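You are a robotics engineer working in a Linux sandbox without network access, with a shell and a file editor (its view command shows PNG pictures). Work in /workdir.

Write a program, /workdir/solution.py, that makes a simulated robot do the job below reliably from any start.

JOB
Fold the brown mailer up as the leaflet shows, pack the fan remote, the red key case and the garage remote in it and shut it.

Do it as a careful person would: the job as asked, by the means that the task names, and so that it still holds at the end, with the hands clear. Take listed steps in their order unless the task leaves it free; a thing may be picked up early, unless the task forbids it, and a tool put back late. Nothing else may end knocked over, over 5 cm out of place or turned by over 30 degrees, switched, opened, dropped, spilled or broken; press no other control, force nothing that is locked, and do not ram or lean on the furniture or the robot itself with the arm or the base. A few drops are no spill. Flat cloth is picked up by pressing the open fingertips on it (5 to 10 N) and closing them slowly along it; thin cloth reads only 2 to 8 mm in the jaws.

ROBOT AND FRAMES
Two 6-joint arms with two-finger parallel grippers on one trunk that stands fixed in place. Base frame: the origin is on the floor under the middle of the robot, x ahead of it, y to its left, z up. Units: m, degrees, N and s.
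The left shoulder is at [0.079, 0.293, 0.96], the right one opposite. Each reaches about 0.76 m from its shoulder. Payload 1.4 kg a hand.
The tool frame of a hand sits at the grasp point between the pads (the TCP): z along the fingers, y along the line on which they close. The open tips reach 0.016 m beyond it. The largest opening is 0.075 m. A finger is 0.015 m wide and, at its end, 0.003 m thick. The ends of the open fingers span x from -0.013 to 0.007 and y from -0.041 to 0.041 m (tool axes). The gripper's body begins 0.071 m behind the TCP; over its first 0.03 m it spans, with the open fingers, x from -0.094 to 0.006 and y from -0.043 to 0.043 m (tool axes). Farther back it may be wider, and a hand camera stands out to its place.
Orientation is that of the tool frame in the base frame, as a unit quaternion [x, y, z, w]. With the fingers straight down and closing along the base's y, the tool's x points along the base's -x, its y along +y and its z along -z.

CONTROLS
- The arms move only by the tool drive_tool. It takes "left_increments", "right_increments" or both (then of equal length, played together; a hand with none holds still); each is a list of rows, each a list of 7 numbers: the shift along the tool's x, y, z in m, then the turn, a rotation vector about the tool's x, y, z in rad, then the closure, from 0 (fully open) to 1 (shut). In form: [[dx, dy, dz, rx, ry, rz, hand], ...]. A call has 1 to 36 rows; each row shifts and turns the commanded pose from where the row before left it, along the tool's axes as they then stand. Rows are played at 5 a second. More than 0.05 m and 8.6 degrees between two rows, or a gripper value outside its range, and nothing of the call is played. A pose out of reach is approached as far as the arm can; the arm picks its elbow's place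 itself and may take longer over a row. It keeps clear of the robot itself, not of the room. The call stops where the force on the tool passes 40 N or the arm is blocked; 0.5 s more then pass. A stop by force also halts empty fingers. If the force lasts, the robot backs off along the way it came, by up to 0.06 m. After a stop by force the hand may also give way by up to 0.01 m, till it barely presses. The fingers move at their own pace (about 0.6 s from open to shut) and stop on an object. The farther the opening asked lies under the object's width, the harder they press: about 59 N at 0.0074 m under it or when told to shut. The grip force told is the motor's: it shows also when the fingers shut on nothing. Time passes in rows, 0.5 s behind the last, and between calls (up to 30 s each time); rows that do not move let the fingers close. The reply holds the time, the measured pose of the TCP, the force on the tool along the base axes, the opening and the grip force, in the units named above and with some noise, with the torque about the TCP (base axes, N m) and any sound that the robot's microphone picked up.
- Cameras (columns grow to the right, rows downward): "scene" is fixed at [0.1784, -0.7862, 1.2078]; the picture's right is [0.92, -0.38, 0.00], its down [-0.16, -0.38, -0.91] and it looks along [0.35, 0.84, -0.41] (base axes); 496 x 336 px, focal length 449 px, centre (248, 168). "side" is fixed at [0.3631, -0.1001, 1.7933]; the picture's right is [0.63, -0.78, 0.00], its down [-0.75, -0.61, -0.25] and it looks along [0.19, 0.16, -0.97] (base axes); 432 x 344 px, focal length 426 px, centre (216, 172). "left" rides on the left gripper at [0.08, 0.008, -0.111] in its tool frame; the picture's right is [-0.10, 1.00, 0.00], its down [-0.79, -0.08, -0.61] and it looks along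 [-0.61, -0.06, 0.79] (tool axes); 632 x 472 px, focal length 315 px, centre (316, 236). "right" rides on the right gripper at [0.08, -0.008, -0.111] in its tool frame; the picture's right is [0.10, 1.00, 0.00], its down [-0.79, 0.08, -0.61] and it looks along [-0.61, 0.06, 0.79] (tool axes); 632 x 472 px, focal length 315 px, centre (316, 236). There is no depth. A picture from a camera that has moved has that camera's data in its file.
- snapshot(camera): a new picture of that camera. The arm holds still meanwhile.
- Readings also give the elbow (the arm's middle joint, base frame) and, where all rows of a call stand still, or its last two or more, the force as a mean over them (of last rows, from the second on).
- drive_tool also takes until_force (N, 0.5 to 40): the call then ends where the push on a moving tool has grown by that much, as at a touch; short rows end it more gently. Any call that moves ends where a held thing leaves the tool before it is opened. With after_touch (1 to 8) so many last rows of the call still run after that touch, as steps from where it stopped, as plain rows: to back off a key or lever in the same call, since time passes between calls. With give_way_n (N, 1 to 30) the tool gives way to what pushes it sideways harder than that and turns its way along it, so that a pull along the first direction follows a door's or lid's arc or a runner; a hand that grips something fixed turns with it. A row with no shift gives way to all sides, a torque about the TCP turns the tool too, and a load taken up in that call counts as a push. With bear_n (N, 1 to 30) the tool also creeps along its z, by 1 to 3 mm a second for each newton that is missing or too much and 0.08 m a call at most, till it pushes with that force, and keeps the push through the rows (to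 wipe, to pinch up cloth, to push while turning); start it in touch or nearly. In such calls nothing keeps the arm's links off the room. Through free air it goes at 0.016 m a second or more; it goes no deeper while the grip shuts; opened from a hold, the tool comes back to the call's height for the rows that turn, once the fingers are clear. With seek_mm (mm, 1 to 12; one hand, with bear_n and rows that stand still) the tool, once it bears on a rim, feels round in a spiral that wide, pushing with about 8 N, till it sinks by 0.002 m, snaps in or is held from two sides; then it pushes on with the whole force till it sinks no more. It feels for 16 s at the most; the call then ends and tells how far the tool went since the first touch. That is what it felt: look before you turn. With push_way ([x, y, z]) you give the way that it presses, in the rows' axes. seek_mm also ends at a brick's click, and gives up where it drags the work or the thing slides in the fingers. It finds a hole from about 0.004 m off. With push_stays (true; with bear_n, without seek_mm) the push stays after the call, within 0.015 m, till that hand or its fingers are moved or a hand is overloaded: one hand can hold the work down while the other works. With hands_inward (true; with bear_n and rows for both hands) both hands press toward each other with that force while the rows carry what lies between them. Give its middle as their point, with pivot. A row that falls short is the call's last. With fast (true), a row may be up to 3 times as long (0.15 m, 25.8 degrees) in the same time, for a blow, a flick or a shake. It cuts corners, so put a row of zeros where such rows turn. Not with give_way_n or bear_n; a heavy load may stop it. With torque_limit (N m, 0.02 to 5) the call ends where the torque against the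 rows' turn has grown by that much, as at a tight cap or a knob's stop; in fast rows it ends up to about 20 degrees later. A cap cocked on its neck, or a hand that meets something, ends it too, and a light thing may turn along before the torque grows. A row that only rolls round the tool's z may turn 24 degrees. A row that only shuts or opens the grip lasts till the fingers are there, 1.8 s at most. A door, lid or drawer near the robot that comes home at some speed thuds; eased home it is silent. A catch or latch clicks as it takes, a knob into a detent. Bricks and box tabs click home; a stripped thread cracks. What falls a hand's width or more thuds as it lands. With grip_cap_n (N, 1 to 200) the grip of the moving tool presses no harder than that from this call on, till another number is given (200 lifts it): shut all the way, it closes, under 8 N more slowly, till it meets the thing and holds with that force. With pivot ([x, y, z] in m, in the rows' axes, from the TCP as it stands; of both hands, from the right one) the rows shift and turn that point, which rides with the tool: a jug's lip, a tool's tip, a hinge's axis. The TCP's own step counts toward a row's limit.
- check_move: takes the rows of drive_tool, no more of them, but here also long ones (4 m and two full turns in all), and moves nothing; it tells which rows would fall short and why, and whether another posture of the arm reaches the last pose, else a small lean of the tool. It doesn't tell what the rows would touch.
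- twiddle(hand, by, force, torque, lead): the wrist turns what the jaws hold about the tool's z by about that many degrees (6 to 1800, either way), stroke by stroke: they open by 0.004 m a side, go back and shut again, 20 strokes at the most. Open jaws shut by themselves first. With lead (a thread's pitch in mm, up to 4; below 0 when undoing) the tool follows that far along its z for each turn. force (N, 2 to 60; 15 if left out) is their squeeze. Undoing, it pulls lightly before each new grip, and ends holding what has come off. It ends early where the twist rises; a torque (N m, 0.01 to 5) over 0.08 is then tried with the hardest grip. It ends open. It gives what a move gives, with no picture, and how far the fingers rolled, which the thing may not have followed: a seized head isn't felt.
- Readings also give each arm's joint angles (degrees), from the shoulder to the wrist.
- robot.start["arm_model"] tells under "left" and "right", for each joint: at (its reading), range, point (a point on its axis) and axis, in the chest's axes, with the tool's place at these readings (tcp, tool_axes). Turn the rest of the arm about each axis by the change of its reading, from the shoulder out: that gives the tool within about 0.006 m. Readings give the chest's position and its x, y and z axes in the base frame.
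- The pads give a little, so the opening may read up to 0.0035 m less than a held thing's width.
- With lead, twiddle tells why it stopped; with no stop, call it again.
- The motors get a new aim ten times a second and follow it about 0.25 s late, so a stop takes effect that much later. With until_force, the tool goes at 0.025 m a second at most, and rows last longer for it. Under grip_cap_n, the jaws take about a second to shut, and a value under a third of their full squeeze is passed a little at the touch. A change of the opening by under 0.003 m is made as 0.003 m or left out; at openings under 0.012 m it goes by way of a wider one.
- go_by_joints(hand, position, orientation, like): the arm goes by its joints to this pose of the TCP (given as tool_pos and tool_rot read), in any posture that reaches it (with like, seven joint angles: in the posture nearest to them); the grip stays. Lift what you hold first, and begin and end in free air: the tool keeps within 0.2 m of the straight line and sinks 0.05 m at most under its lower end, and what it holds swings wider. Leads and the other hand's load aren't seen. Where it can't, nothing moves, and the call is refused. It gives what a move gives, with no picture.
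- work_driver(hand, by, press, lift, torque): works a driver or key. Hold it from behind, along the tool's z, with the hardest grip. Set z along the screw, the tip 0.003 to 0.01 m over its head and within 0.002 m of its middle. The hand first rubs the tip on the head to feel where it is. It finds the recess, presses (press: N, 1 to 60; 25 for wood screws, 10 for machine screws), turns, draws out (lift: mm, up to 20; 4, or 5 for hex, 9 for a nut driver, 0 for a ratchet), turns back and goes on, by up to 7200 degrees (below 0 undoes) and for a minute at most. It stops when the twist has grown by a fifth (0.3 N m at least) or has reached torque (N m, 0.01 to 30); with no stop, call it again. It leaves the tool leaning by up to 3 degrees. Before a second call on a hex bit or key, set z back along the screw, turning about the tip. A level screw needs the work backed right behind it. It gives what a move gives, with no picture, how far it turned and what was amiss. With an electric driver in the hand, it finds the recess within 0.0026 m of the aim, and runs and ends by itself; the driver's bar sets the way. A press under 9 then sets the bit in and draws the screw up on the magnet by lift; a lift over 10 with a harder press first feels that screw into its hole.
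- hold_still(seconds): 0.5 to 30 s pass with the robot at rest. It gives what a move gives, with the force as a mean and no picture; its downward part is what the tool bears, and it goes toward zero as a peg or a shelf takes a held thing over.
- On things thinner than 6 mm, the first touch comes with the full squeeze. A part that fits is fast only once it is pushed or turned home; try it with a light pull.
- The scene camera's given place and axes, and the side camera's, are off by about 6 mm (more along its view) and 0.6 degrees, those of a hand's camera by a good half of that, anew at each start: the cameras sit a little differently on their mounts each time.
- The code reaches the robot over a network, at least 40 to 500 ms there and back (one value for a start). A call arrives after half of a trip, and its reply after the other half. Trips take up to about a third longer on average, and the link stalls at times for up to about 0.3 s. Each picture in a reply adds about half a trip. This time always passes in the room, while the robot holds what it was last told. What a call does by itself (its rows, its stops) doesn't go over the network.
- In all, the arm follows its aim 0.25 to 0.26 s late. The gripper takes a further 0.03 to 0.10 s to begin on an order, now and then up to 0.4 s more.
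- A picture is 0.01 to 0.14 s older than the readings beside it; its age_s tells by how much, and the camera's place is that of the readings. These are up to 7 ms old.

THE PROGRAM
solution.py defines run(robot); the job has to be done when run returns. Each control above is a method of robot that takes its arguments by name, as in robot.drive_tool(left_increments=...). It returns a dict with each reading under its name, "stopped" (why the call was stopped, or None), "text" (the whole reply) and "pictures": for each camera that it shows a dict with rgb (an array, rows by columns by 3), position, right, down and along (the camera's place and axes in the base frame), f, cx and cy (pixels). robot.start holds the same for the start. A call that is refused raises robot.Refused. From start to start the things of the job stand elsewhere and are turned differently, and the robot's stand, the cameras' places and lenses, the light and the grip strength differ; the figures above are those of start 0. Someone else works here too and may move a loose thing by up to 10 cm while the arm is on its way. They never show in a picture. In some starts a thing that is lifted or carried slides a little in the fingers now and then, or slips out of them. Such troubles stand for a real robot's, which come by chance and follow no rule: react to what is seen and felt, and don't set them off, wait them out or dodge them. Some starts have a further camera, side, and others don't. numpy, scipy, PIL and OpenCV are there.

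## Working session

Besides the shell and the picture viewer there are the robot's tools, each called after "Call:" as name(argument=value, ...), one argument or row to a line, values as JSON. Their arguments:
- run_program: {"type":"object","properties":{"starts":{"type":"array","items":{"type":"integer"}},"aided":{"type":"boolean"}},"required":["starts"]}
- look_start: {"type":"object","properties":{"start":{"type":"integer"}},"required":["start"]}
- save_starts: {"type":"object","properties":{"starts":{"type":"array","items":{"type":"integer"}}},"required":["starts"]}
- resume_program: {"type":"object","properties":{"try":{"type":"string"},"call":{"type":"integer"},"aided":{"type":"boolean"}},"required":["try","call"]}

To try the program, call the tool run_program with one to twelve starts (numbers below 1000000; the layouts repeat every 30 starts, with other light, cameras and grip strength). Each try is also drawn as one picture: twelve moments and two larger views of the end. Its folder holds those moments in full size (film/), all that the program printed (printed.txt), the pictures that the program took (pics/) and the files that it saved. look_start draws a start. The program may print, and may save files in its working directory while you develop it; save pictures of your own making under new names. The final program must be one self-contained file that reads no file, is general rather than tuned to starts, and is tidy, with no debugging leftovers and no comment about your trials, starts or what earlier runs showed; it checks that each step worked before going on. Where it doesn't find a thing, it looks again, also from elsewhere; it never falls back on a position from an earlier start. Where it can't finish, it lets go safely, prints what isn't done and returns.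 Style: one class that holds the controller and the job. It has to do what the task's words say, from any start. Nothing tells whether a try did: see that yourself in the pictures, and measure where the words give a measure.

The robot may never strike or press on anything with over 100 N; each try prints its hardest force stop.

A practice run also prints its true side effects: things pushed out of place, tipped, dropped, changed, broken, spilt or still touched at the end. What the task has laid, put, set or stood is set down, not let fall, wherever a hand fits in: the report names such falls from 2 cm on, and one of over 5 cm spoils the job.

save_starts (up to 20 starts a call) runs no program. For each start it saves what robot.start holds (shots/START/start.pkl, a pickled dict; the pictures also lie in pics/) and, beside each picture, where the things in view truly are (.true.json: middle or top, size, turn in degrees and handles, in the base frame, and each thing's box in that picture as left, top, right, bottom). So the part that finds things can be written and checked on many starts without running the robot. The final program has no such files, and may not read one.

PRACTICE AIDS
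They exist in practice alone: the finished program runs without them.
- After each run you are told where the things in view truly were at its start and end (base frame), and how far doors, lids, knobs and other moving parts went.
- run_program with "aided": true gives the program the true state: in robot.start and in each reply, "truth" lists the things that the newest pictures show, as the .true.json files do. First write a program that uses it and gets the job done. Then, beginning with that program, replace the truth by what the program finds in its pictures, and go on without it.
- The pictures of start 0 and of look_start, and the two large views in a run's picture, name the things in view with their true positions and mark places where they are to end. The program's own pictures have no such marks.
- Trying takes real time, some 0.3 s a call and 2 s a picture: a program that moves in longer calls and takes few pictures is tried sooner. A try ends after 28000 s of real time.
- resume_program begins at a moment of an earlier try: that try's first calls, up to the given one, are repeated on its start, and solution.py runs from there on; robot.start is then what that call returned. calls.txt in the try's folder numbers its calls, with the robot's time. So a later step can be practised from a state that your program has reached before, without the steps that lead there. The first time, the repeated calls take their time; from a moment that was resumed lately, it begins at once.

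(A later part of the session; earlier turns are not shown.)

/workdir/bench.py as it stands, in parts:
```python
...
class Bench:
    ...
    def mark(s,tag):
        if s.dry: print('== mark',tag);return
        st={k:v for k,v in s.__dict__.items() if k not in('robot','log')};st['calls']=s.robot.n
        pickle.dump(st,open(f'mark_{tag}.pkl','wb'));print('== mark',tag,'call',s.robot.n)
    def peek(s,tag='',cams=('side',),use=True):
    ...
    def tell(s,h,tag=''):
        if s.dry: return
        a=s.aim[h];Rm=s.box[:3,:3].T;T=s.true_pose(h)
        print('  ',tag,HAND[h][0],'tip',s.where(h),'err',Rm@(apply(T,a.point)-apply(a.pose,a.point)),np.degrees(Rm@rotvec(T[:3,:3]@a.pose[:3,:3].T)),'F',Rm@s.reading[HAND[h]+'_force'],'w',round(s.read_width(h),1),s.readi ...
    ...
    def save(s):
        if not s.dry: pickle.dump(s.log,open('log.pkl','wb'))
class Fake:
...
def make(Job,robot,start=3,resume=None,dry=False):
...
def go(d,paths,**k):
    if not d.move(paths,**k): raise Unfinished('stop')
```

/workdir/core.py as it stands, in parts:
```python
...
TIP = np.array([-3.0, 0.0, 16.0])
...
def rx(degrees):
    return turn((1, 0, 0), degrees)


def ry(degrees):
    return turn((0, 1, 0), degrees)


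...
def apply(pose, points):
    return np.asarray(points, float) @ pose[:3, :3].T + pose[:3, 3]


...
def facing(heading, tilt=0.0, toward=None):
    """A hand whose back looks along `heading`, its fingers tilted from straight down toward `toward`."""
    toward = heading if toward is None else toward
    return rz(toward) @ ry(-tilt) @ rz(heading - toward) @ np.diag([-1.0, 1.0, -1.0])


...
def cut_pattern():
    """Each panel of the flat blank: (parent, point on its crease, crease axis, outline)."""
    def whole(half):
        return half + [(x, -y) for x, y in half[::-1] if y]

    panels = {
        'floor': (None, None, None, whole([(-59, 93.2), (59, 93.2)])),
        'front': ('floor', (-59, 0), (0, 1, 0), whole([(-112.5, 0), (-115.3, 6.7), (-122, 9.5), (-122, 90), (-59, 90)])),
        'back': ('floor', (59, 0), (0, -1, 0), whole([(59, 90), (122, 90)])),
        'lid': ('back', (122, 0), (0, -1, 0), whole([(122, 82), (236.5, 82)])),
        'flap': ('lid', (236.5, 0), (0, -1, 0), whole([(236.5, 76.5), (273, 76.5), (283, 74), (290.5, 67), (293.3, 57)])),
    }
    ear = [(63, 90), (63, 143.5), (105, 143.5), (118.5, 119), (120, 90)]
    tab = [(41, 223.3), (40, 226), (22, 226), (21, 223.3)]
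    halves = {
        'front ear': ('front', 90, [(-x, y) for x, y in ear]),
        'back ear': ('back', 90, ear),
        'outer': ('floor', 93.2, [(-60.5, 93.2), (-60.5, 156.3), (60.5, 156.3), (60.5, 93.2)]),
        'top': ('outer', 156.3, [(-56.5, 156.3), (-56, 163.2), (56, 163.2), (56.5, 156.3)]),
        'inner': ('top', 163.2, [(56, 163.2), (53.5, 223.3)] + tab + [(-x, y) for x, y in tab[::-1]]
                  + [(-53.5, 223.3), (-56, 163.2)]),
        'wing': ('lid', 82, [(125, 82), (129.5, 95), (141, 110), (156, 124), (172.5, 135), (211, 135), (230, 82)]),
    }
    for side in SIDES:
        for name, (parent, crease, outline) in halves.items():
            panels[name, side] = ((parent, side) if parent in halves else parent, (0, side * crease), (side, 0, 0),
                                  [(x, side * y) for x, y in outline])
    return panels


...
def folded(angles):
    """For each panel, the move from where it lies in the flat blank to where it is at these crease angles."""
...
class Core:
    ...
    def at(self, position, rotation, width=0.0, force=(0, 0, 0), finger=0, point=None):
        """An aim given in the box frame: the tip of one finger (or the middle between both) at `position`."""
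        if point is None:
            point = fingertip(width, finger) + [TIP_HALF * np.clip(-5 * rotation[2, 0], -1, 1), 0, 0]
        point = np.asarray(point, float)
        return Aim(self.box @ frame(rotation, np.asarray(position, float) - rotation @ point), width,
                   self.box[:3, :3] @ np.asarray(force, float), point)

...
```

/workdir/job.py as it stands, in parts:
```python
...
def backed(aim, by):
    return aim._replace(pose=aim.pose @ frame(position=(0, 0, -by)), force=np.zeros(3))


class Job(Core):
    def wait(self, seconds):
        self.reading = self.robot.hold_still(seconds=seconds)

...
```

Call:
resume_program(
  try="040_start3",
  call=213,
  aided=true,
)

```text
start 3: the program ran to its end; ended at 455 s after 43 calls; force stops 0; side effects: none; picture: runs/045_start3/film.png
truly, at the start (base frame, m): brown mailer middle [0.422, -0.046, 0.741], turned -88.0 degrees; fan remote middle [0.529, 0.18, 0.748], turned -78.0 degrees; brown mailer inside top [0.426, -0.046, 0.743], turned -88.0 degrees; red key case middle [0.342, -0.4, 0.748], turned 69.0 degrees; garage remote middle [0.316, 0.246, 0.748], turned 164.0 degrees; brown mailer right front ear middle [0.337, -0.165, 0.741], turned to -0.0 degrees (shut 90.0, open 0.0); brown mailer front wall middle [0.332, -0.049, 0.741], turned to 0.0 degrees (shut 90.0, open 0.0); brown mailer left front ear middle [0.328, 0.067, 0.741], turned to -0.0 degrees (shut 90.0, open 0.0); brown mailer right outer wall middle [0.427, -0.171, 0.741], turned to -0.0 degrees (shut 90.0, open 0.0); brown mailer right wall top middle [0.428, -0.206, 0.741], turned to 0.0 degrees (shut 90.0, open 0.0); brown mailer left wall top middle [0.416, 0.114, 0.741], turned to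 0.0 degrees (shut 90.0, open 0.0); brown mailer left outer wall middle [0.417, 0.079, 0.741], turned to -0.0 degrees (shut 90.0, open 0.0); brown mailer left inner wall middle [0.415, 0.148, 0.741], turned to 0.0 degrees (shut 90.0, open 0.0); brown mailer right inner wall middle [0.429, -0.24, 0.741], turned to 0.0 degrees (shut 90.0, open 0.0); brown mailer right back ear middle [0.515, -0.159, 0.741], turned to 0.0 degrees (shut 90.0, open 0.0); brown mailer back wall middle [0.513, -0.042, 0.741], turned to -0.0 degrees (shut 90.0, open 0.0)
truly, at the end (base frame, m): brown mailer middle [0.428, -0.011, 0.742], turned -86.0 degrees; fan remote middle [0.533, 0.181, 0.748], turned -79.0 degrees; brown mailer inside top [0.432, -0.011, 0.743], turned -86.0 degrees; red key case middle [0.342, -0.4, 0.748], turned 69.0 degrees; garage remote middle [0.316, 0.246, 0.748], turned 164.0 degrees; brown mailer right wall top middle [0.434, -0.108, 0.807], turned to 51.1 degrees (shut 90.0, open 0.0); brown mailer front wall middle [0.362, -0.016, 0.772], turned to 76.8 degrees (shut 90.0, open 0.0); brown mailer right inner wall middle [0.432, -0.076, 0.799], turned to 63.5 degrees (shut 90.0, open 0.0); brown mailer right front ear middle [0.394, -0.105, 0.777], turned to 87.9 degrees (shut 90.0, open 0.0); brown mailer right outer wall middle [0.434, -0.108, 0.773], turned to 84.4 degrees (shut 90.0, open 0.0); brown mailer left front ear middle [0.355, 0.1, 0.771], turned to 0.2 degrees (shut 90.0, open 0.0); brown mailer back wall middle [0.516, -0.006, 0.754], turned to 24.1 degrees (shut 90.0, open 0.0); brown mailer left outer wall middle [0.42, 0.113, 0.742], turned to 0.0 degrees (shut 90.0, open 0.0); brown mailer right back ear middle [0.521, -0.122, 0.755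], turned to 3.4 degrees (shut 90.0, open 0.0); brown mailer left back ear middle [0.507, 0.11, 0.754], turned to -0.0 degrees (shut 90.0, open 0.0); brown mailer left wall top middle [0.417, 0.148, 0.742], turned to -0.0 degrees (shut 90.0, open 0.0)
truly, parts that move: brown mailer right front ear turns from 90 (shut) to 0 (open) degrees: -0 at the start, -0 to 90.2 on the way, 87.9 at the end; brown mailer front wall turns from 90 (shut) to 0 (open) degrees: 0 at the start, 0 to 90.2 on the way, 76.8 at the end; brown mailer left front ear turns from 90 (shut) to 0 (open) degrees: -0 at the start, -0 to 0.2 on the way, 0.2 at the end; brown mailer right outer wall turns from 90 (shut) to 0 (open) degrees: -0 at the start, -0 to 90.5 on the way, 84.4 at the end; brown mailer right wall top turns from 90 (shut) to 0 (open) degrees: 0 at the start, 0 to 97.2 on the way, 51.1 at the end; brown mailer left wall top turns from 90 (shut) to 0 (open) degrees: 0 at the start, 0 to 0 on the way, -0 at the end; brown mailer left outer wall turns from 90 (shut) to 0 (open) degrees: -0 at the start, -0 to -0 on the way, 0 at the end; brown mailer left inner wall turns from 90 (shut) to 0 (open) degrees: 0 at the start, 0 to 0 on the way, -0 at the end
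RT52 RI75 | ([0.425, -0.025, 0.741], 4.0, 0)
    r tip [-19.8 -88.5  64.7] err [-4.8 -0.5 -2.1] [-0.2  1.3  0. ] F [ 1.  -5.6  9.8] w 0.0 42.5
  [2] 15N t 417.6 FW90 RFE90 RBE3 RO90 RT72 RI75 | ([0.425, -0.025, 0.741], 4.0, 0)
    r tip [-21.4 -87.9  62.1] err [-6.4 -1.  -2.3] [ 0.1  2.2 -0. ] F [-1.7 -6.5 20.7] w 0.0 42.1
  [3] 21N t 421.6 FW90 RFE90 RBE3 RO90 RT88 RI75 | ([0.425, -0.025, 0.741], 4.0, 0)
    r tip [-25.9 -88.6  56.3] err [-10.9  -2.3  -5.5] [-0.1  3.1  0.2] F [-1.7 -5.9 26.1] w 0.0 42.3
  [4] 27N t 425.3 FW90 RFE90 RBE3 RO90 RT92 RI70 | ([0.425, -0.025, 0.741], 4.0, 0)
== mark pressed call 231
  [5] L open t 429.5 FW85 RFE90 RBE3 RO90 RT94 RI68 | ([0.425, -0.025, 0.741], 4.0, 0)
  [6] L near t 436.5 FW85 BW24 RFE90 RBE3 RO90 RT95 RI65 | ([0.425, -0.025, 0.741], 4.0, 0)
== mark near call 237
    l tip [-21.5 -66.8  24.6] err [ 0.5 -0.8  0.6] [ 0.  -0.2  0.1] F [-3.1  2.5  1.9] w 0.0 42.2
  [7] -66 t 438.7 FW86 BW24 LID-1 RFE90 RBE3 RO90 RT96 RI64 | ([0.425, -0.025, 0.741], 4.0, 0)
    l tip [-19.8 -70.5  24.7] err [2.2 1.5 0.7] [ 0.3 -0.1  0.4] F [-0.1  4.4  1.6] w 0.0 42.4
  [8] -72 t 440.4 FW86 BW24 LID-1 RFE90 RBE3 RO90 RT96 RI64 | ([0.425, -0.025, 0.741], 4.0, 0)
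    l tip [-19.  -70.   21.7] err [ 3.   7.  -2.3] [0.9 0.2 0.9] F [-2.6  6.6  3.7] w 0.0 42.3
  [9] -77 t 441.9 FW86 BW24 LID-1 RFE90 RBE3 RO90 RT96 RI63 | ([0.425, -0.025, 0.741], 4.0, 0)
    l tip [-16.2 -70.   19.3] err [ 5.8 11.  -4.7] [1.9 0.3 1.6] F [-3.3  9.9  4.2] w 0.0 42.1
  [10] -81 t 443.5 FW86 BW24 LID-1 RFE90 RBE3 RO90 RT97 RI63 | ([0.425, -0.025, 0.741], 4.0, 0)
  WARN 246 HANDS 13 ('w1', 'cam')
    l tip [-14.6 -69.7  18.7] err [ 7.4 14.3 -5.3] [2.3 0.4 1.9] F [-3.3 10.8  4. ] w 0.0 42.1
  [11] -84 t 444.9 FW86 BW24 LID-1 RFE90 RBE3 RO90 RT97 RI63 | ([0.425, -0.025, 0.741], 4.0, 0)
  WARN 248 HANDS 13 ('w1', 'cam')
    l tip [-13.8 -70.7  19.7] err [ 8.2 14.3 -4.3] [2.3 0.3 2. ] F [-2.7 13.   4.6] w 0.0 42.4
  [12] -85 t 446.3 FW86 BW24 LID-1 RFE90 RBE3 RO90 RT97 RI63 | ([0.425, -0.025, 0.741], 4.0, 0)
  WARN 250 HANDS 13 ('w1', 'cam')
    l tip [-14.  -71.9  20.6] err [ 8.  13.1 -3.4] [2.  0.2 1.9] F [-2.1 14.6  2.4] w 0.0 42.1
  [13] -85 t 447.9 FW86 BW24 LID-1 RFE90 RBE3 RO90 RT97 RI63 | ([0.425, -0.025, 0.741], 4.0, 0)
  WARN 252 HANDS 13 ('w1', 'cam')
  [14] L off t 450.8 FW86 BW24 RFE90 RBE3 RO90 RT97 RI63 | ([0.425, -0.025, 0.741], 4.0, 0)
  [16] off t 454.4 FW77 BW24 RFE88 RBE3 RO84 RT51 RI64 | ([0.428, -0.011, 0.742], 4.0, 0)
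== mark clicked call 256
```

```bash
cd /workdir && sed -i 's/tab = \[(41, 223.3), (40, 226), (22, 226), (21, 223.3)\]/tab = [(41, 223.3), (40, 227.3), (22, 227.3), (21, 223.3)]/' core.py && cat > solution.py <<'E'
import sys; sys.path.insert(0,'/workdir')
from bench import *
from job import *
def run(robot,dry=False):
    d=make(Job,robot,3,resume=(45,'near'),dry=dry)
    try: job(d)
    finally: d.save()
def job(d):
    s=-1
    def tip(top,tilt,inward,down,outer=90,off=0):
        p=apply(folded({('outer',s):outer,('top',s):top})['top',s],(-15,s*163.2,0));H=rx(tilt)@ry(-15)@facing(-75)
        return d.at(p-[0,0,down/6]-off*H[:,2],H,0,(0,-s*inward,-down),point=TIP)
    go(d,{-1:tip(62,0,4,3)});d.wait(1);d.tell(-1);d.peek('eased')
    H=rx(-45)@facing(0,15)
    for y,f in ((-72,0.5),(-81,1.5),(-84,2),(-85,3)):
        go(d,{1:d.at((-22,y,24),H,0,(0,-f,0))},step=4);d.tell(1);d.peek(f'{y}')
    d.mark('over')
    for t,vt,i,dn in ((66,0,5,8),(70,0,5,13),(75,0,5,18),(85,-2,5,23),(90,-4,5,27)):
        go(d,{-1:tip(t,vt,i,dn)},swing=3);d.wait(1);d.tell(-1);d.peek(f'{dn}N')
    go(d,{1:[d.at((-22,-84,24),H,0),d.at((-22,-50,25),H,0),d.at((-22,20,80),H,0)]});d.peek('L off')
    go(d,{-1:[tip(80,0,2,0),backed(tip(80,0,0,0),40)]});d.peek('off',('side','scene'));d.mark('clicked')
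if __name__=='__main__': run(Fake(),True)
E
python3 solution.py | grep -E "UNREACH|LIMIT|PLATF|TABLE|Err" | cut -c1-200
```

```text
(no output)
```

Call:
resume_program(
  try="045_start3",
  call=237,
  aided=true,
)

```text
start 3: the program crashed; ended at 448 s after 8 calls; force stops 0; side effects: parcel right inner is still touched; picture: runs/046_start3/film.png
truly, at the start (base frame, m): brown mailer middle [0.422, -0.046, 0.741], turned -88.0 degrees; fan remote middle [0.529, 0.18, 0.748], turned -78.0 degrees; brown mailer inside top [0.426, -0.046, 0.743], turned -88.0 degrees; red key case middle [0.342, -0.4, 0.748], turned 69.0 degrees; garage remote middle [0.316, 0.246, 0.748], turned 164.0 degrees; brown mailer right front ear middle [0.337, -0.165, 0.741], turned to -0.0 degrees (shut 90.0, open 0.0); brown mailer front wall middle [0.332, -0.049, 0.741], turned to 0.0 degrees (shut 90.0, open 0.0); brown mailer left front ear middle [0.328, 0.067, 0.741], turned to -0.0 degrees (shut 90.0, open 0.0); brown mailer right outer wall middle [0.427, -0.171, 0.741], turned to -0.0 degrees (shut 90.0, open 0.0); brown mailer right wall top middle [0.428, -0.206, 0.741], turned to 0.0 degrees (shut 90.0, open 0.0); brown mailer left wall top middle [0.416, 0.114, 0.741], turned to 0.0 degrees (shut 90.0, open 0.0); brown mailer left outer wall middle [0.417, 0.079, 0.741], turned to -0.0 degrees (shut 90.0, open 0.0); brown mailer left inner wall middle [0.415, 0.148, 0.741], turned to 0.0 degrees (shut 90.0, open 0.0); brown mailer right inner wall middle [0.429, -0.24, 0.741], turned to 0.0 degrees (shut 90.0, open 0.0); brown mailer right back ear middle [0.515, -0.159, 0.741], turned to 0.0 degrees (shut 90.0, open 0.0); brown mailer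 back wall middle [0.513, -0.042, 0.741], turned to -0.0 degrees (shut 90.0, open 0.0)
truly, at the end (base frame, m): brown mailer middle [0.423, -0.055, 0.741], turned -76.0 degrees; fan remote middle [0.533, 0.181, 0.748], turned -79.0 degrees; brown mailer inside top [0.427, -0.054, 0.743], turned -76.0 degrees; red key case middle [0.342, -0.4, 0.748], turned 69.0 degrees; garage remote middle [0.316, 0.246, 0.748], turned 164.0 degrees; brown mailer right inner wall middle [0.441, -0.127, 0.781], turned to 89.5 degrees (shut 90.0, open 0.0); brown mailer right front ear middle [0.408, -0.152, 0.776], turned to 89.2 degrees (shut 90.0, open 0.0); brown mailer right outer wall middle [0.446, -0.147, 0.773], turned to 88.5 degrees (shut 90.0, open 0.0); brown mailer right wall top middle [0.446, -0.144, 0.806], turned to 62.5 degrees (shut 90.0, open 0.0); brown mailer front wall middle [0.361, -0.071, 0.772], turned to 80.5 degrees (shut 90.0, open 0.0); brown mailer back wall middle [0.509, -0.034, 0.754], turned to 24.0 degrees (shut 90.0, open 0.0); brown mailer right back ear middle [0.535, -0.147, 0.755], turned to 3.4 degrees (shut 90.0, open 0.0); brown mailer left front ear middle [0.333, 0.042, 0.771], turned to 0.2 degrees (shut 90.0, open 0.0); brown mailer left outer wall middle [0.393, 0.066, 0.742], turned to 0.0 degrees (shut 90.0, open 0.0); brown mailer lid middle [0.588, -0.015, 0.79], turned to -0.8 degrees (shut 90.0, open 0.0); brown mailer right lid wing middle [0.614, -0.117, 0.79], turned to -0.0 degrees (shut 90.0, open 0.0)
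truly, parts that move: brown mailer right front ear turns from 90 (shut) to 0 (open) degrees: -0 at the start, -0 to 90.2 on the way, 89.2 at the end; brown mailer front wall turns from 90 (shut) to 0 (open) degrees: 0 at the start, 0 to 90.2 on the way, 80.5 at the end; brown mailer left front ear turns from 90 (shut) to 0 (open) degrees: -0 at the start, -0 to 0.2 on the way, 0.2 at the end; brown mailer right outer wall turns from 90 (shut) to 0 (open) degrees: -0 at the start, -0 to 90.5 on the way, 88.5 at the end; brown mailer right wall top turns from 90 (shut) to 0 (open) degrees: 0 at the start, 0 to 95.4 on the way, 62.5 at the end; brown mailer left wall top turns from 90 (shut) to 0 (open) degrees: 0 at the start, 0 to 0 on the way, -0 at the end; brown mailer left outer wall turns from 90 (shut) to 0 (open) degrees: -0 at the start, -0 to -0 on the way, 0 at the end; brown mailer left inner wall turns from 90 (shut) to 0 (open) degrees: 0 at the start, 0 to 0 on the way, -0 at the end
    r tip [-17.5 -75.9  69.3] err [-2.5 12.   0.6] [2.8 0.6 1.3] F [2.4 0.6 1. ] w 0.0 42.2
  [0] eased t 441.0 FW82 BW24 RFE89 RBE3 RO88 RT71 RI78 | ([0.425, -0.016, 0.741], 3.0, 0)
    l tip [-22.1 -70.6  22.6] err [-0.1  1.4 -1.4] [0.3 0.  0.5] F [-4.7  3.3  1.6] w 0.0 42.2
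  [1] -72 t 443.1 FW81 BW24 LID-1 RFE89 RBE3 RO88 RT67 RI87 | ([0.424, -0.022, 0.741], 5.0, 0)
    l tip [-23.4 -87.7  29.8] err [-1.4 -6.7  5.8] [-0.8 -0.3 -0.3] F [-4.1  5.5  1.9] w 0.0 42.1
  [2] -81 t 445.1 FW81 BW24 LID-1 RFE89 RBE3 RO88 RT63 RI85 | ([0.421, -0.045, 0.741], 11.0, 0)
  WARN 245 HANDS -4 ('w1', 'cam')
  ! 245 left hand out of reach, approached as far as the arm can: row 6 (row 6: the arm would meet the other arm; short by 0.004 m and 1.0 degrees)
Traceback (most recent call last):
  File "solution.py", line 6, in run
    try: job(d)
         ~~~^^^
  File "solution.py", line 16, in job
    go(d,{1:d.at((-22,y,24),H,0,(0,-f,0))},step=4);d.tell(1);d.peek(f'{y}')
    ~~^^^^^^^^^^^^^^^^^^^^^^^^^^^^^^^^^^^^^^^^^^^^
  File "/workdir/bench.py", line 138, in go
    if not d.move(paths,**k): raise Unfinished('stop')
                              ^^^^^^^^^^^^^^^^^^^^^^^^
core.Unfinished: stop
```

```bash
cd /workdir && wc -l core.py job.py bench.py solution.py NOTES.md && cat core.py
```

```text
  323 core.py
  143 job.py
  138 bench.py
   22 solution.py
   26 NOTES.md
  652 total
"""Fold a roll-end mailer, pack three things in it and shut it.

Lengths are in millimetres and angles in degrees unless a name says otherwise.
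The box frame has its origin under the middle of the mailer's floor, x toward
the lid, y to the left and z up. A side is +1 (left) or -1 (right); it names
both a hand and a half of the mailer.
"""
import re
from collections import namedtuple

import cv2
import numpy as np
from scipy.ndimage import map_coordinates
from scipy.spatial.transform import Rotation

LEFT, RIGHT = 1, -1
SIDES = (LEFT, RIGHT)
HAND = {LEFT: 'left', RIGHT: 'right'}
TABLE = 740.0
CARD = 3.0
OPEN = 75.0
TIP = np.array([-3.0, 0.0, 16.0])
TIP_HALF = 5.5
JOINTS = [0, 1, 3, 4, 5, 6]
FRICTION = np.radians([0.3, 0.7, 0.6, 0.35, 0.38, 0.38])
STIFFNESS = np.array([80e3, 80e3, 80e3, 10e3, 10e3, 10e3])

# A hand's aim: tool pose, jaw opening, the force it exerts and where (tool axes).
Aim = namedtuple('Aim', 'pose width force point')


def turn(axis, degrees):
    x, y, z = axis
    c, s = np.cos(np.radians(degrees)), np.sin(np.radians(degrees))
    k = 1 - c
    return np.array([[c + x * x * k, x * y * k - z * s, x * z * k + y * s],
                     [y * x * k + z * s, c + y * y * k, y * z * k - x * s],
                     [z * x * k - y * s, z * y * k + x * s, c + z * z * k]])


def rx(degrees):
    return turn((1, 0, 0), degrees)


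def ry(degrees):
    return turn((0, 1, 0), degrees)


def rz(degrees):
    return turn((0, 0, 1), degrees)


def frame(rotation=np.eye(3), position=(0, 0, 0)):
    pose = np.eye(4)
    pose[:3, :3], pose[:3, 3] = rotation, position
    return pose


def inverse(pose):
    return frame(pose[:3, :3].T, -pose[:3, :3].T @ pose[:3, 3])


def apply(pose, points):
    return np.asarray(points, float) @ pose[:3, :3].T + pose[:3, 3]


def rotvec(rotation):
    return Rotation.from_matrix(rotation).as_rotvec()


def spin(vector):
    return Rotation.from_rotvec(vector).as_matrix()


def apart(a, b):
    return np.linalg.norm(a[:3, 3] - b[:3, 3]), np.degrees(np.linalg.norm(rotvec(a[:3, :3].T @ b[:3, :3])))


def facing(heading, tilt=0.0, toward=None):
    """A hand whose back looks along `heading`, its fingers tilted from straight down toward `toward`."""
    toward = heading if toward is None else toward
    return rz(toward) @ ry(-tilt) @ rz(heading - toward) @ np.diag([-1.0, 1.0, -1.0])


def fingertip(width, finger):
    return TIP + [0, finger * (width / 2 + 1.5), 0]


def between(a, b, t):
    """The aim part way from a to b; the working point goes in a straight line."""
    rotation = a.pose[:3, :3] @ spin(t * rotvec(a.pose[:3, :3].T @ b.pose[:3, :3]))
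    point = a.point + t * (b.point - a.point)
    start, end = apply(a.pose, a.point), apply(b.pose, b.point)
    return Aim(frame(rotation, start + t * (end - start) - rotation @ point),
               a.width + t * (b.width - a.width), a.force + t * (b.force - a.force), point)


def cut_pattern():
    """Each panel of the flat blank: (parent, point on its crease, crease axis, outline)."""
    def whole(half):
        return half + [(x, -y) for x, y in half[::-1] if y]

    panels = {
        'floor': (None, None, None, whole([(-59, 93.2), (59, 93.2)])),
        'front': ('floor', (-59, 0), (0, 1, 0), whole([(-112.5, 0), (-115.3, 6.7), (-122, 9.5), (-122, 90), (-59, 90)])),
        'back': ('floor', (59, 0), (0, -1, 0), whole([(59, 90), (122, 90)])),
        'lid': ('back', (122, 0), (0, -1, 0), whole([(122, 82), (236.5, 82)])),
        'flap': ('lid', (236.5, 0), (0, -1, 0), whole([(236.5, 76.5), (273, 76.5), (283, 74), (290.5, 67), (293.3, 57)])),
    }
    ear = [(63, 90), (63, 143.5), (105, 143.5), (118.5, 119), (120, 90)]
    tab = [(41, 223.3), (40, 227.3), (22, 227.3), (21, 223.3)]
    halves = {
        'front ear': ('front', 90, [(-x, y) for x, y in ear]),
        'back ear': ('back', 90, ear),
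        'outer': ('floor', 93.2, [(-60.5, 93.2), (-60.5, 156.3), (60.5, 156.3), (60.5, 93.2)]),
        'top': ('outer', 156.3, [(-56.5, 156.3), (-56, 163.2), (56, 163.2), (56.5, 156.3)]),
        'inner': ('top', 163.2, [(56, 163.2), (53.5, 223.3)] + tab + [(-x, y) for x, y in tab[::-1]]
                  + [(-53.5, 223.3), (-56, 163.2)]),
        'wing': ('lid', 82, [(125, 82), (129.5, 95), (141, 110), (156, 124), (172.5, 135), (211, 135), (230, 82)]),
    }
    for side in SIDES:
        for name, (parent, crease, outline) in halves.items():
            panels[name, side] = ((parent, side) if parent in halves else parent, (0, side * crease), (side, 0, 0),
                                  [(x, side * y) for x, y in outline])
    return panels


PANELS = cut_pattern()


def folded(angles):
    """For each panel, the move from where it lies in the flat blank to where it is at these crease angles."""
    poses = {'floor': np.eye(4)}
    for name, (parent, point, axis, _) in PANELS.items():
        if parent is not None:
            rotation, point = turn(axis, angles.get(name, 0.0)), np.array([*point, CARD / 2])
            poses[name] = poses[parent] @ frame(rotation, point - rotation @ point)
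    return poses


class Unfinished(Exception):
    pass


class Core:
    def __init__(self, robot):
        self.robot, self.reading = robot, robot.start
        self.chain = {side: self.read_chain(robot.start, side) for side in SIDES}
        self.offset = {side: np.zeros(6) for side in SIDES}
        self.mount = {side: np.eye(4) for side in SIDES}
        self.box = np.eye(4)
        self.angles = {name: 0.0 for name in PANELS if name != 'floor'}
        self.command, self.joints, self.lead, self.aim = {}, {}, {}, {}
        for side in SIDES:
            self.take_over(side)

    # ---- the arms -------------------------------------------------------------------------------

    @staticmethod
    def read_chain(start, side):
        model, chest = start['arm_model'][HAND[side]], np.array(start['chest position'])
        axes = np.array(model['axis'])[JOINTS]
        return dict(at=np.radians(model['at'])[JOINTS], range=np.radians(model['range'])[JOINTS],
                    points=1000 * (np.array(model['point'])[JOINTS] + chest),
                    axes=axes / np.linalg.norm(axes, axis=1)[:, None],
                    tool=frame(Rotation.from_matrix(np.array(model['tool_axes']).T).as_matrix(),
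                               1000 * (np.array(model['tcp']) + chest)))

    def forward(self, side, joints):
        """The tool pose and the joints' points and axes of the arm as it is drawn."""
        chain, rotation, shift, points, axes = self.chain[side], np.eye(3), np.zeros(3), [], []
        for point, axis, angle in zip(chain['points'], chain['axes'], np.degrees(joints - chain['at'])):
            points.append(rotation @ point + shift)
            axes.append(rotation @ axis)
            step = turn(axis, angle)
            shift, rotation = shift + rotation @ (point - step @ point), rotation @ step
        return frame(rotation, shift) @ chain['tool'], np.array(points), np.array(axes)

    def solve(self, side, pose, joints):
        """Joint angles near `joints` for a tool pose, and by how much they miss it."""
        limits = self.chain[side]['range']
        for _ in range(40):
            tool, points, axes = self.forward(side, joints)
            miss = np.r_[pose[:3, 3] - tool[:3, 3], 200 * rotvec(pose[:3, :3] @ tool[:3, :3].T)]
            if np.linalg.norm(miss) < 0.02:
                break
            jacobian = np.r_[np.cross(axes, tool[:3, 3] - points).T, 200 * axes.T]
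            step = jacobian.T @ np.linalg.solve(jacobian @ jacobian.T + 10 * np.eye(6), miss)
            joints = np.clip(joints + step * min(1, 0.4 / np.abs(step).max()), *limits.T)
        return joints, np.linalg.norm(miss)

    def read_pose(self, side):
        return frame(Rotation.from_quat(self.reading[HAND[side] + '_tool_rot']).as_matrix(),
                     1000 * np.array(self.reading[HAND[side] + '_tool_pos']))

    def read_joints(self, side):
        rough = np.radians(self.reading[HAND[side] + '_joint angles'])[JOINTS]
        return self.solve(side, self.read_pose(side), rough)[0]

    def read_width(self, side):
        return 1000 * self.reading[HAND[side] + '_grip_width']

    def true_pose(self, side, joints=None):
        """Where the tool really is when the joints read so."""
        joints = self.read_joints(side) if joints is None else joints
        return self.mount[side] @ self.forward(side, joints + self.offset[side])[0]

    def joints_for(self, side, pose, near):
        joints, miss = self.solve(side, inverse(self.mount[side]) @ pose, near + self.offset[side])
        return joints - self.offset[side], miss

    def take_over(self, side):
        """Go on from where the hand stands."""
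        self.command[side], self.joints[side], self.lead[side] = self.read_pose(side), self.read_joints(side), np.zeros(6)
        self.aim[side] = Aim(self.true_pose(side), min(OPEN, self.read_width(side)), np.zeros(3), TIP)

    def at(self, position, rotation, width=0.0, force=(0, 0, 0), finger=0, point=None):
        """An aim given in the box frame: the tip of one finger (or the middle between both) at `position`."""
        if point is None:
            point = fingertip(width, finger) + [TIP_HALF * np.clip(-5 * rotation[2, 0], -1, 1), 0, 0]
        point = np.asarray(point, float)
        return Aim(self.box @ frame(rotation, np.asarray(position, float) - rotation @ point), width,
                   self.box[:3, :3] @ np.asarray(force, float), point)

    def where(self, side, point=None):
        """The hand's working point in the box frame."""
        return apply(inverse(self.box) @ self.true_pose(side), self.aim[side].point if point is None else point)

    def sample(self, paths, step, swing):
        """Cut the hands' lists of aims into equally many short steps."""
        steps = {side: [self.aim[side]] for side in paths}
        for index in range(max(map(len, paths.values()))):
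            legs = {side: (steps[side][-1], path[min(index, len(path) - 1)]) for side, path in paths.items()}
            count = 1
            for a, b in legs.values():
                distance, angle = apart(a.pose, b.pose)
                count = max(count, int(np.ceil(max(distance / step, angle / swing, np.linalg.norm(a.force - b.force) / 3))))
            for side, leg in legs.items():
                steps[side] += [between(*leg, (i + 1) / count) for i in range(count)]
        return {side: path[1:] for side, path in steps.items()}

    def rows_to(self, side, joints, width, count=1):
        """The rows that bring the commanded pose to these joint angles."""
        goal = self.forward(side, joints)[0]
        start, rows = Aim(self.command[side], 0, 0, np.zeros(3)), []
        for i in range(count):
            pose = between(start, start._replace(pose=goal), (i + 1) / count).pose
            change = inverse(self.command[side]) @ pose
            rows.append([float(v) for v in (*change[:3, 3] / 1000, *rotvec(change[:3, :3]), np.clip(1 - width / OPEN, 0, 1))])
            self.command[side] = pose
        return rows

    def move(self, paths, step=25.0, swing=6.5, **options):
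        """Lead the hands through their aims. Letting go of something does not end the move."""
        steps = self.sample({side: path if isinstance(path, list) else [path] for side, path in paths.items()}, step, swing)
        for _ in range(6):
            rows, owners = self.plan(steps)
            played = self.drive(rows, **options)
            if played == len(owners):
                return True
            if 'left the tool' not in (self.reading['stopped'] or ''):
                break
            steps = {side: aims[owners[played]:] for side, aims in steps.items()}
        return False

    def plan(self, steps):
        """Rows for these aims that make up for the joints' friction and give, and each row's aim."""
        rows, owners = {side: [] for side in steps}, []
        for index, aims in enumerate(zip(*steps.values())):
            goals = {}
            for side, aim in zip(steps, aims):
                joints, miss = self.joints_for(side, aim.pose, self.joints[side])
                self.note_miss(side, joints, miss)
                self.lead[side] = np.clip(self.lead[side] + 6 * (joints - self.joints[side]), -FRICTION, FRICTION)
                self.joints[side], self.aim[side] = joints, aim
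                tool, points, axes = self.forward(side, joints + self.offset[side])
                torque = np.cross(axes, apply(tool, aim.point) - points) @ aim.force
                goals[side] = joints + self.lead[side] + torque / STIFFNESS
            self.note_step()
            gaps = [apart(self.command[side], self.forward(side, goal)[0]) for side, goal in goals.items()]
            count = int(max(max(distance / 49, angle / 8.5) for distance, angle in gaps)) + 1
            for side, goal in goals.items():
                rows[side] += self.rows_to(side, goal, self.aim[side].width, count)
            owners += [index] * count
        return rows, owners

    def note_miss(self, side, joints, miss):
        pass

    def note_step(self):
        pass

    def drive(self, rows, **options):
        """Play rows and tell how many of them went through."""
        total = max(map(len, rows.values()))
        for first in range(0, total, 36):
            self.reading = self.robot.drive_tool(
                **{HAND[side] + '_increments': part[first:first + 36] for side, part in rows.items()}, **options)
            if self.reading['stopped'] or any('out of reach' in key for key in self.reading):
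                for side in rows:
                    self.take_over(side)
                row = re.search(r'row (\d+)', self.reading['stopped'] or '')
                return min(total - 1, first + int(row.group(1)) - 1) if row else first
        return total

    def settle(self, side, tolerance=1.5):
        """Nudge a free hand until it reads where it is meant to be."""
        for _ in range(3):
            if apart(self.true_pose(side), self.aim[side].pose)[0] < tolerance:
                return
            error = self.joints[side] - self.read_joints(side)
            lead = self.lead[side] + error
            lead = np.where(np.sign(error) * lead > FRICTION, lead, FRICTION * np.sign(error))
            self.lead[side] = np.where(np.abs(error) > np.radians(0.1), lead, self.lead[side])
            self.drive({side: self.rows_to(side, self.joints[side] + self.lead[side], self.aim[side].width, 2)})

    def lag(self, side, way):
        """How far the working point stays behind its aim along `way` (box frame), and the force that this takes up."""
        aim, way = self.aim[side], self.box[:3, :3] @ way
        tool, points, axes = self.forward(side, self.joints[side] + self.offset[side])
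        levers = np.cross(axes, apply(tool, aim.point) - points) @ way
        behind = (apply(aim.pose, aim.point) - apply(self.true_pose(side), aim.point)) @ way
        return behind, behind / np.sum(levers ** 2 / STIFFNESS)
```

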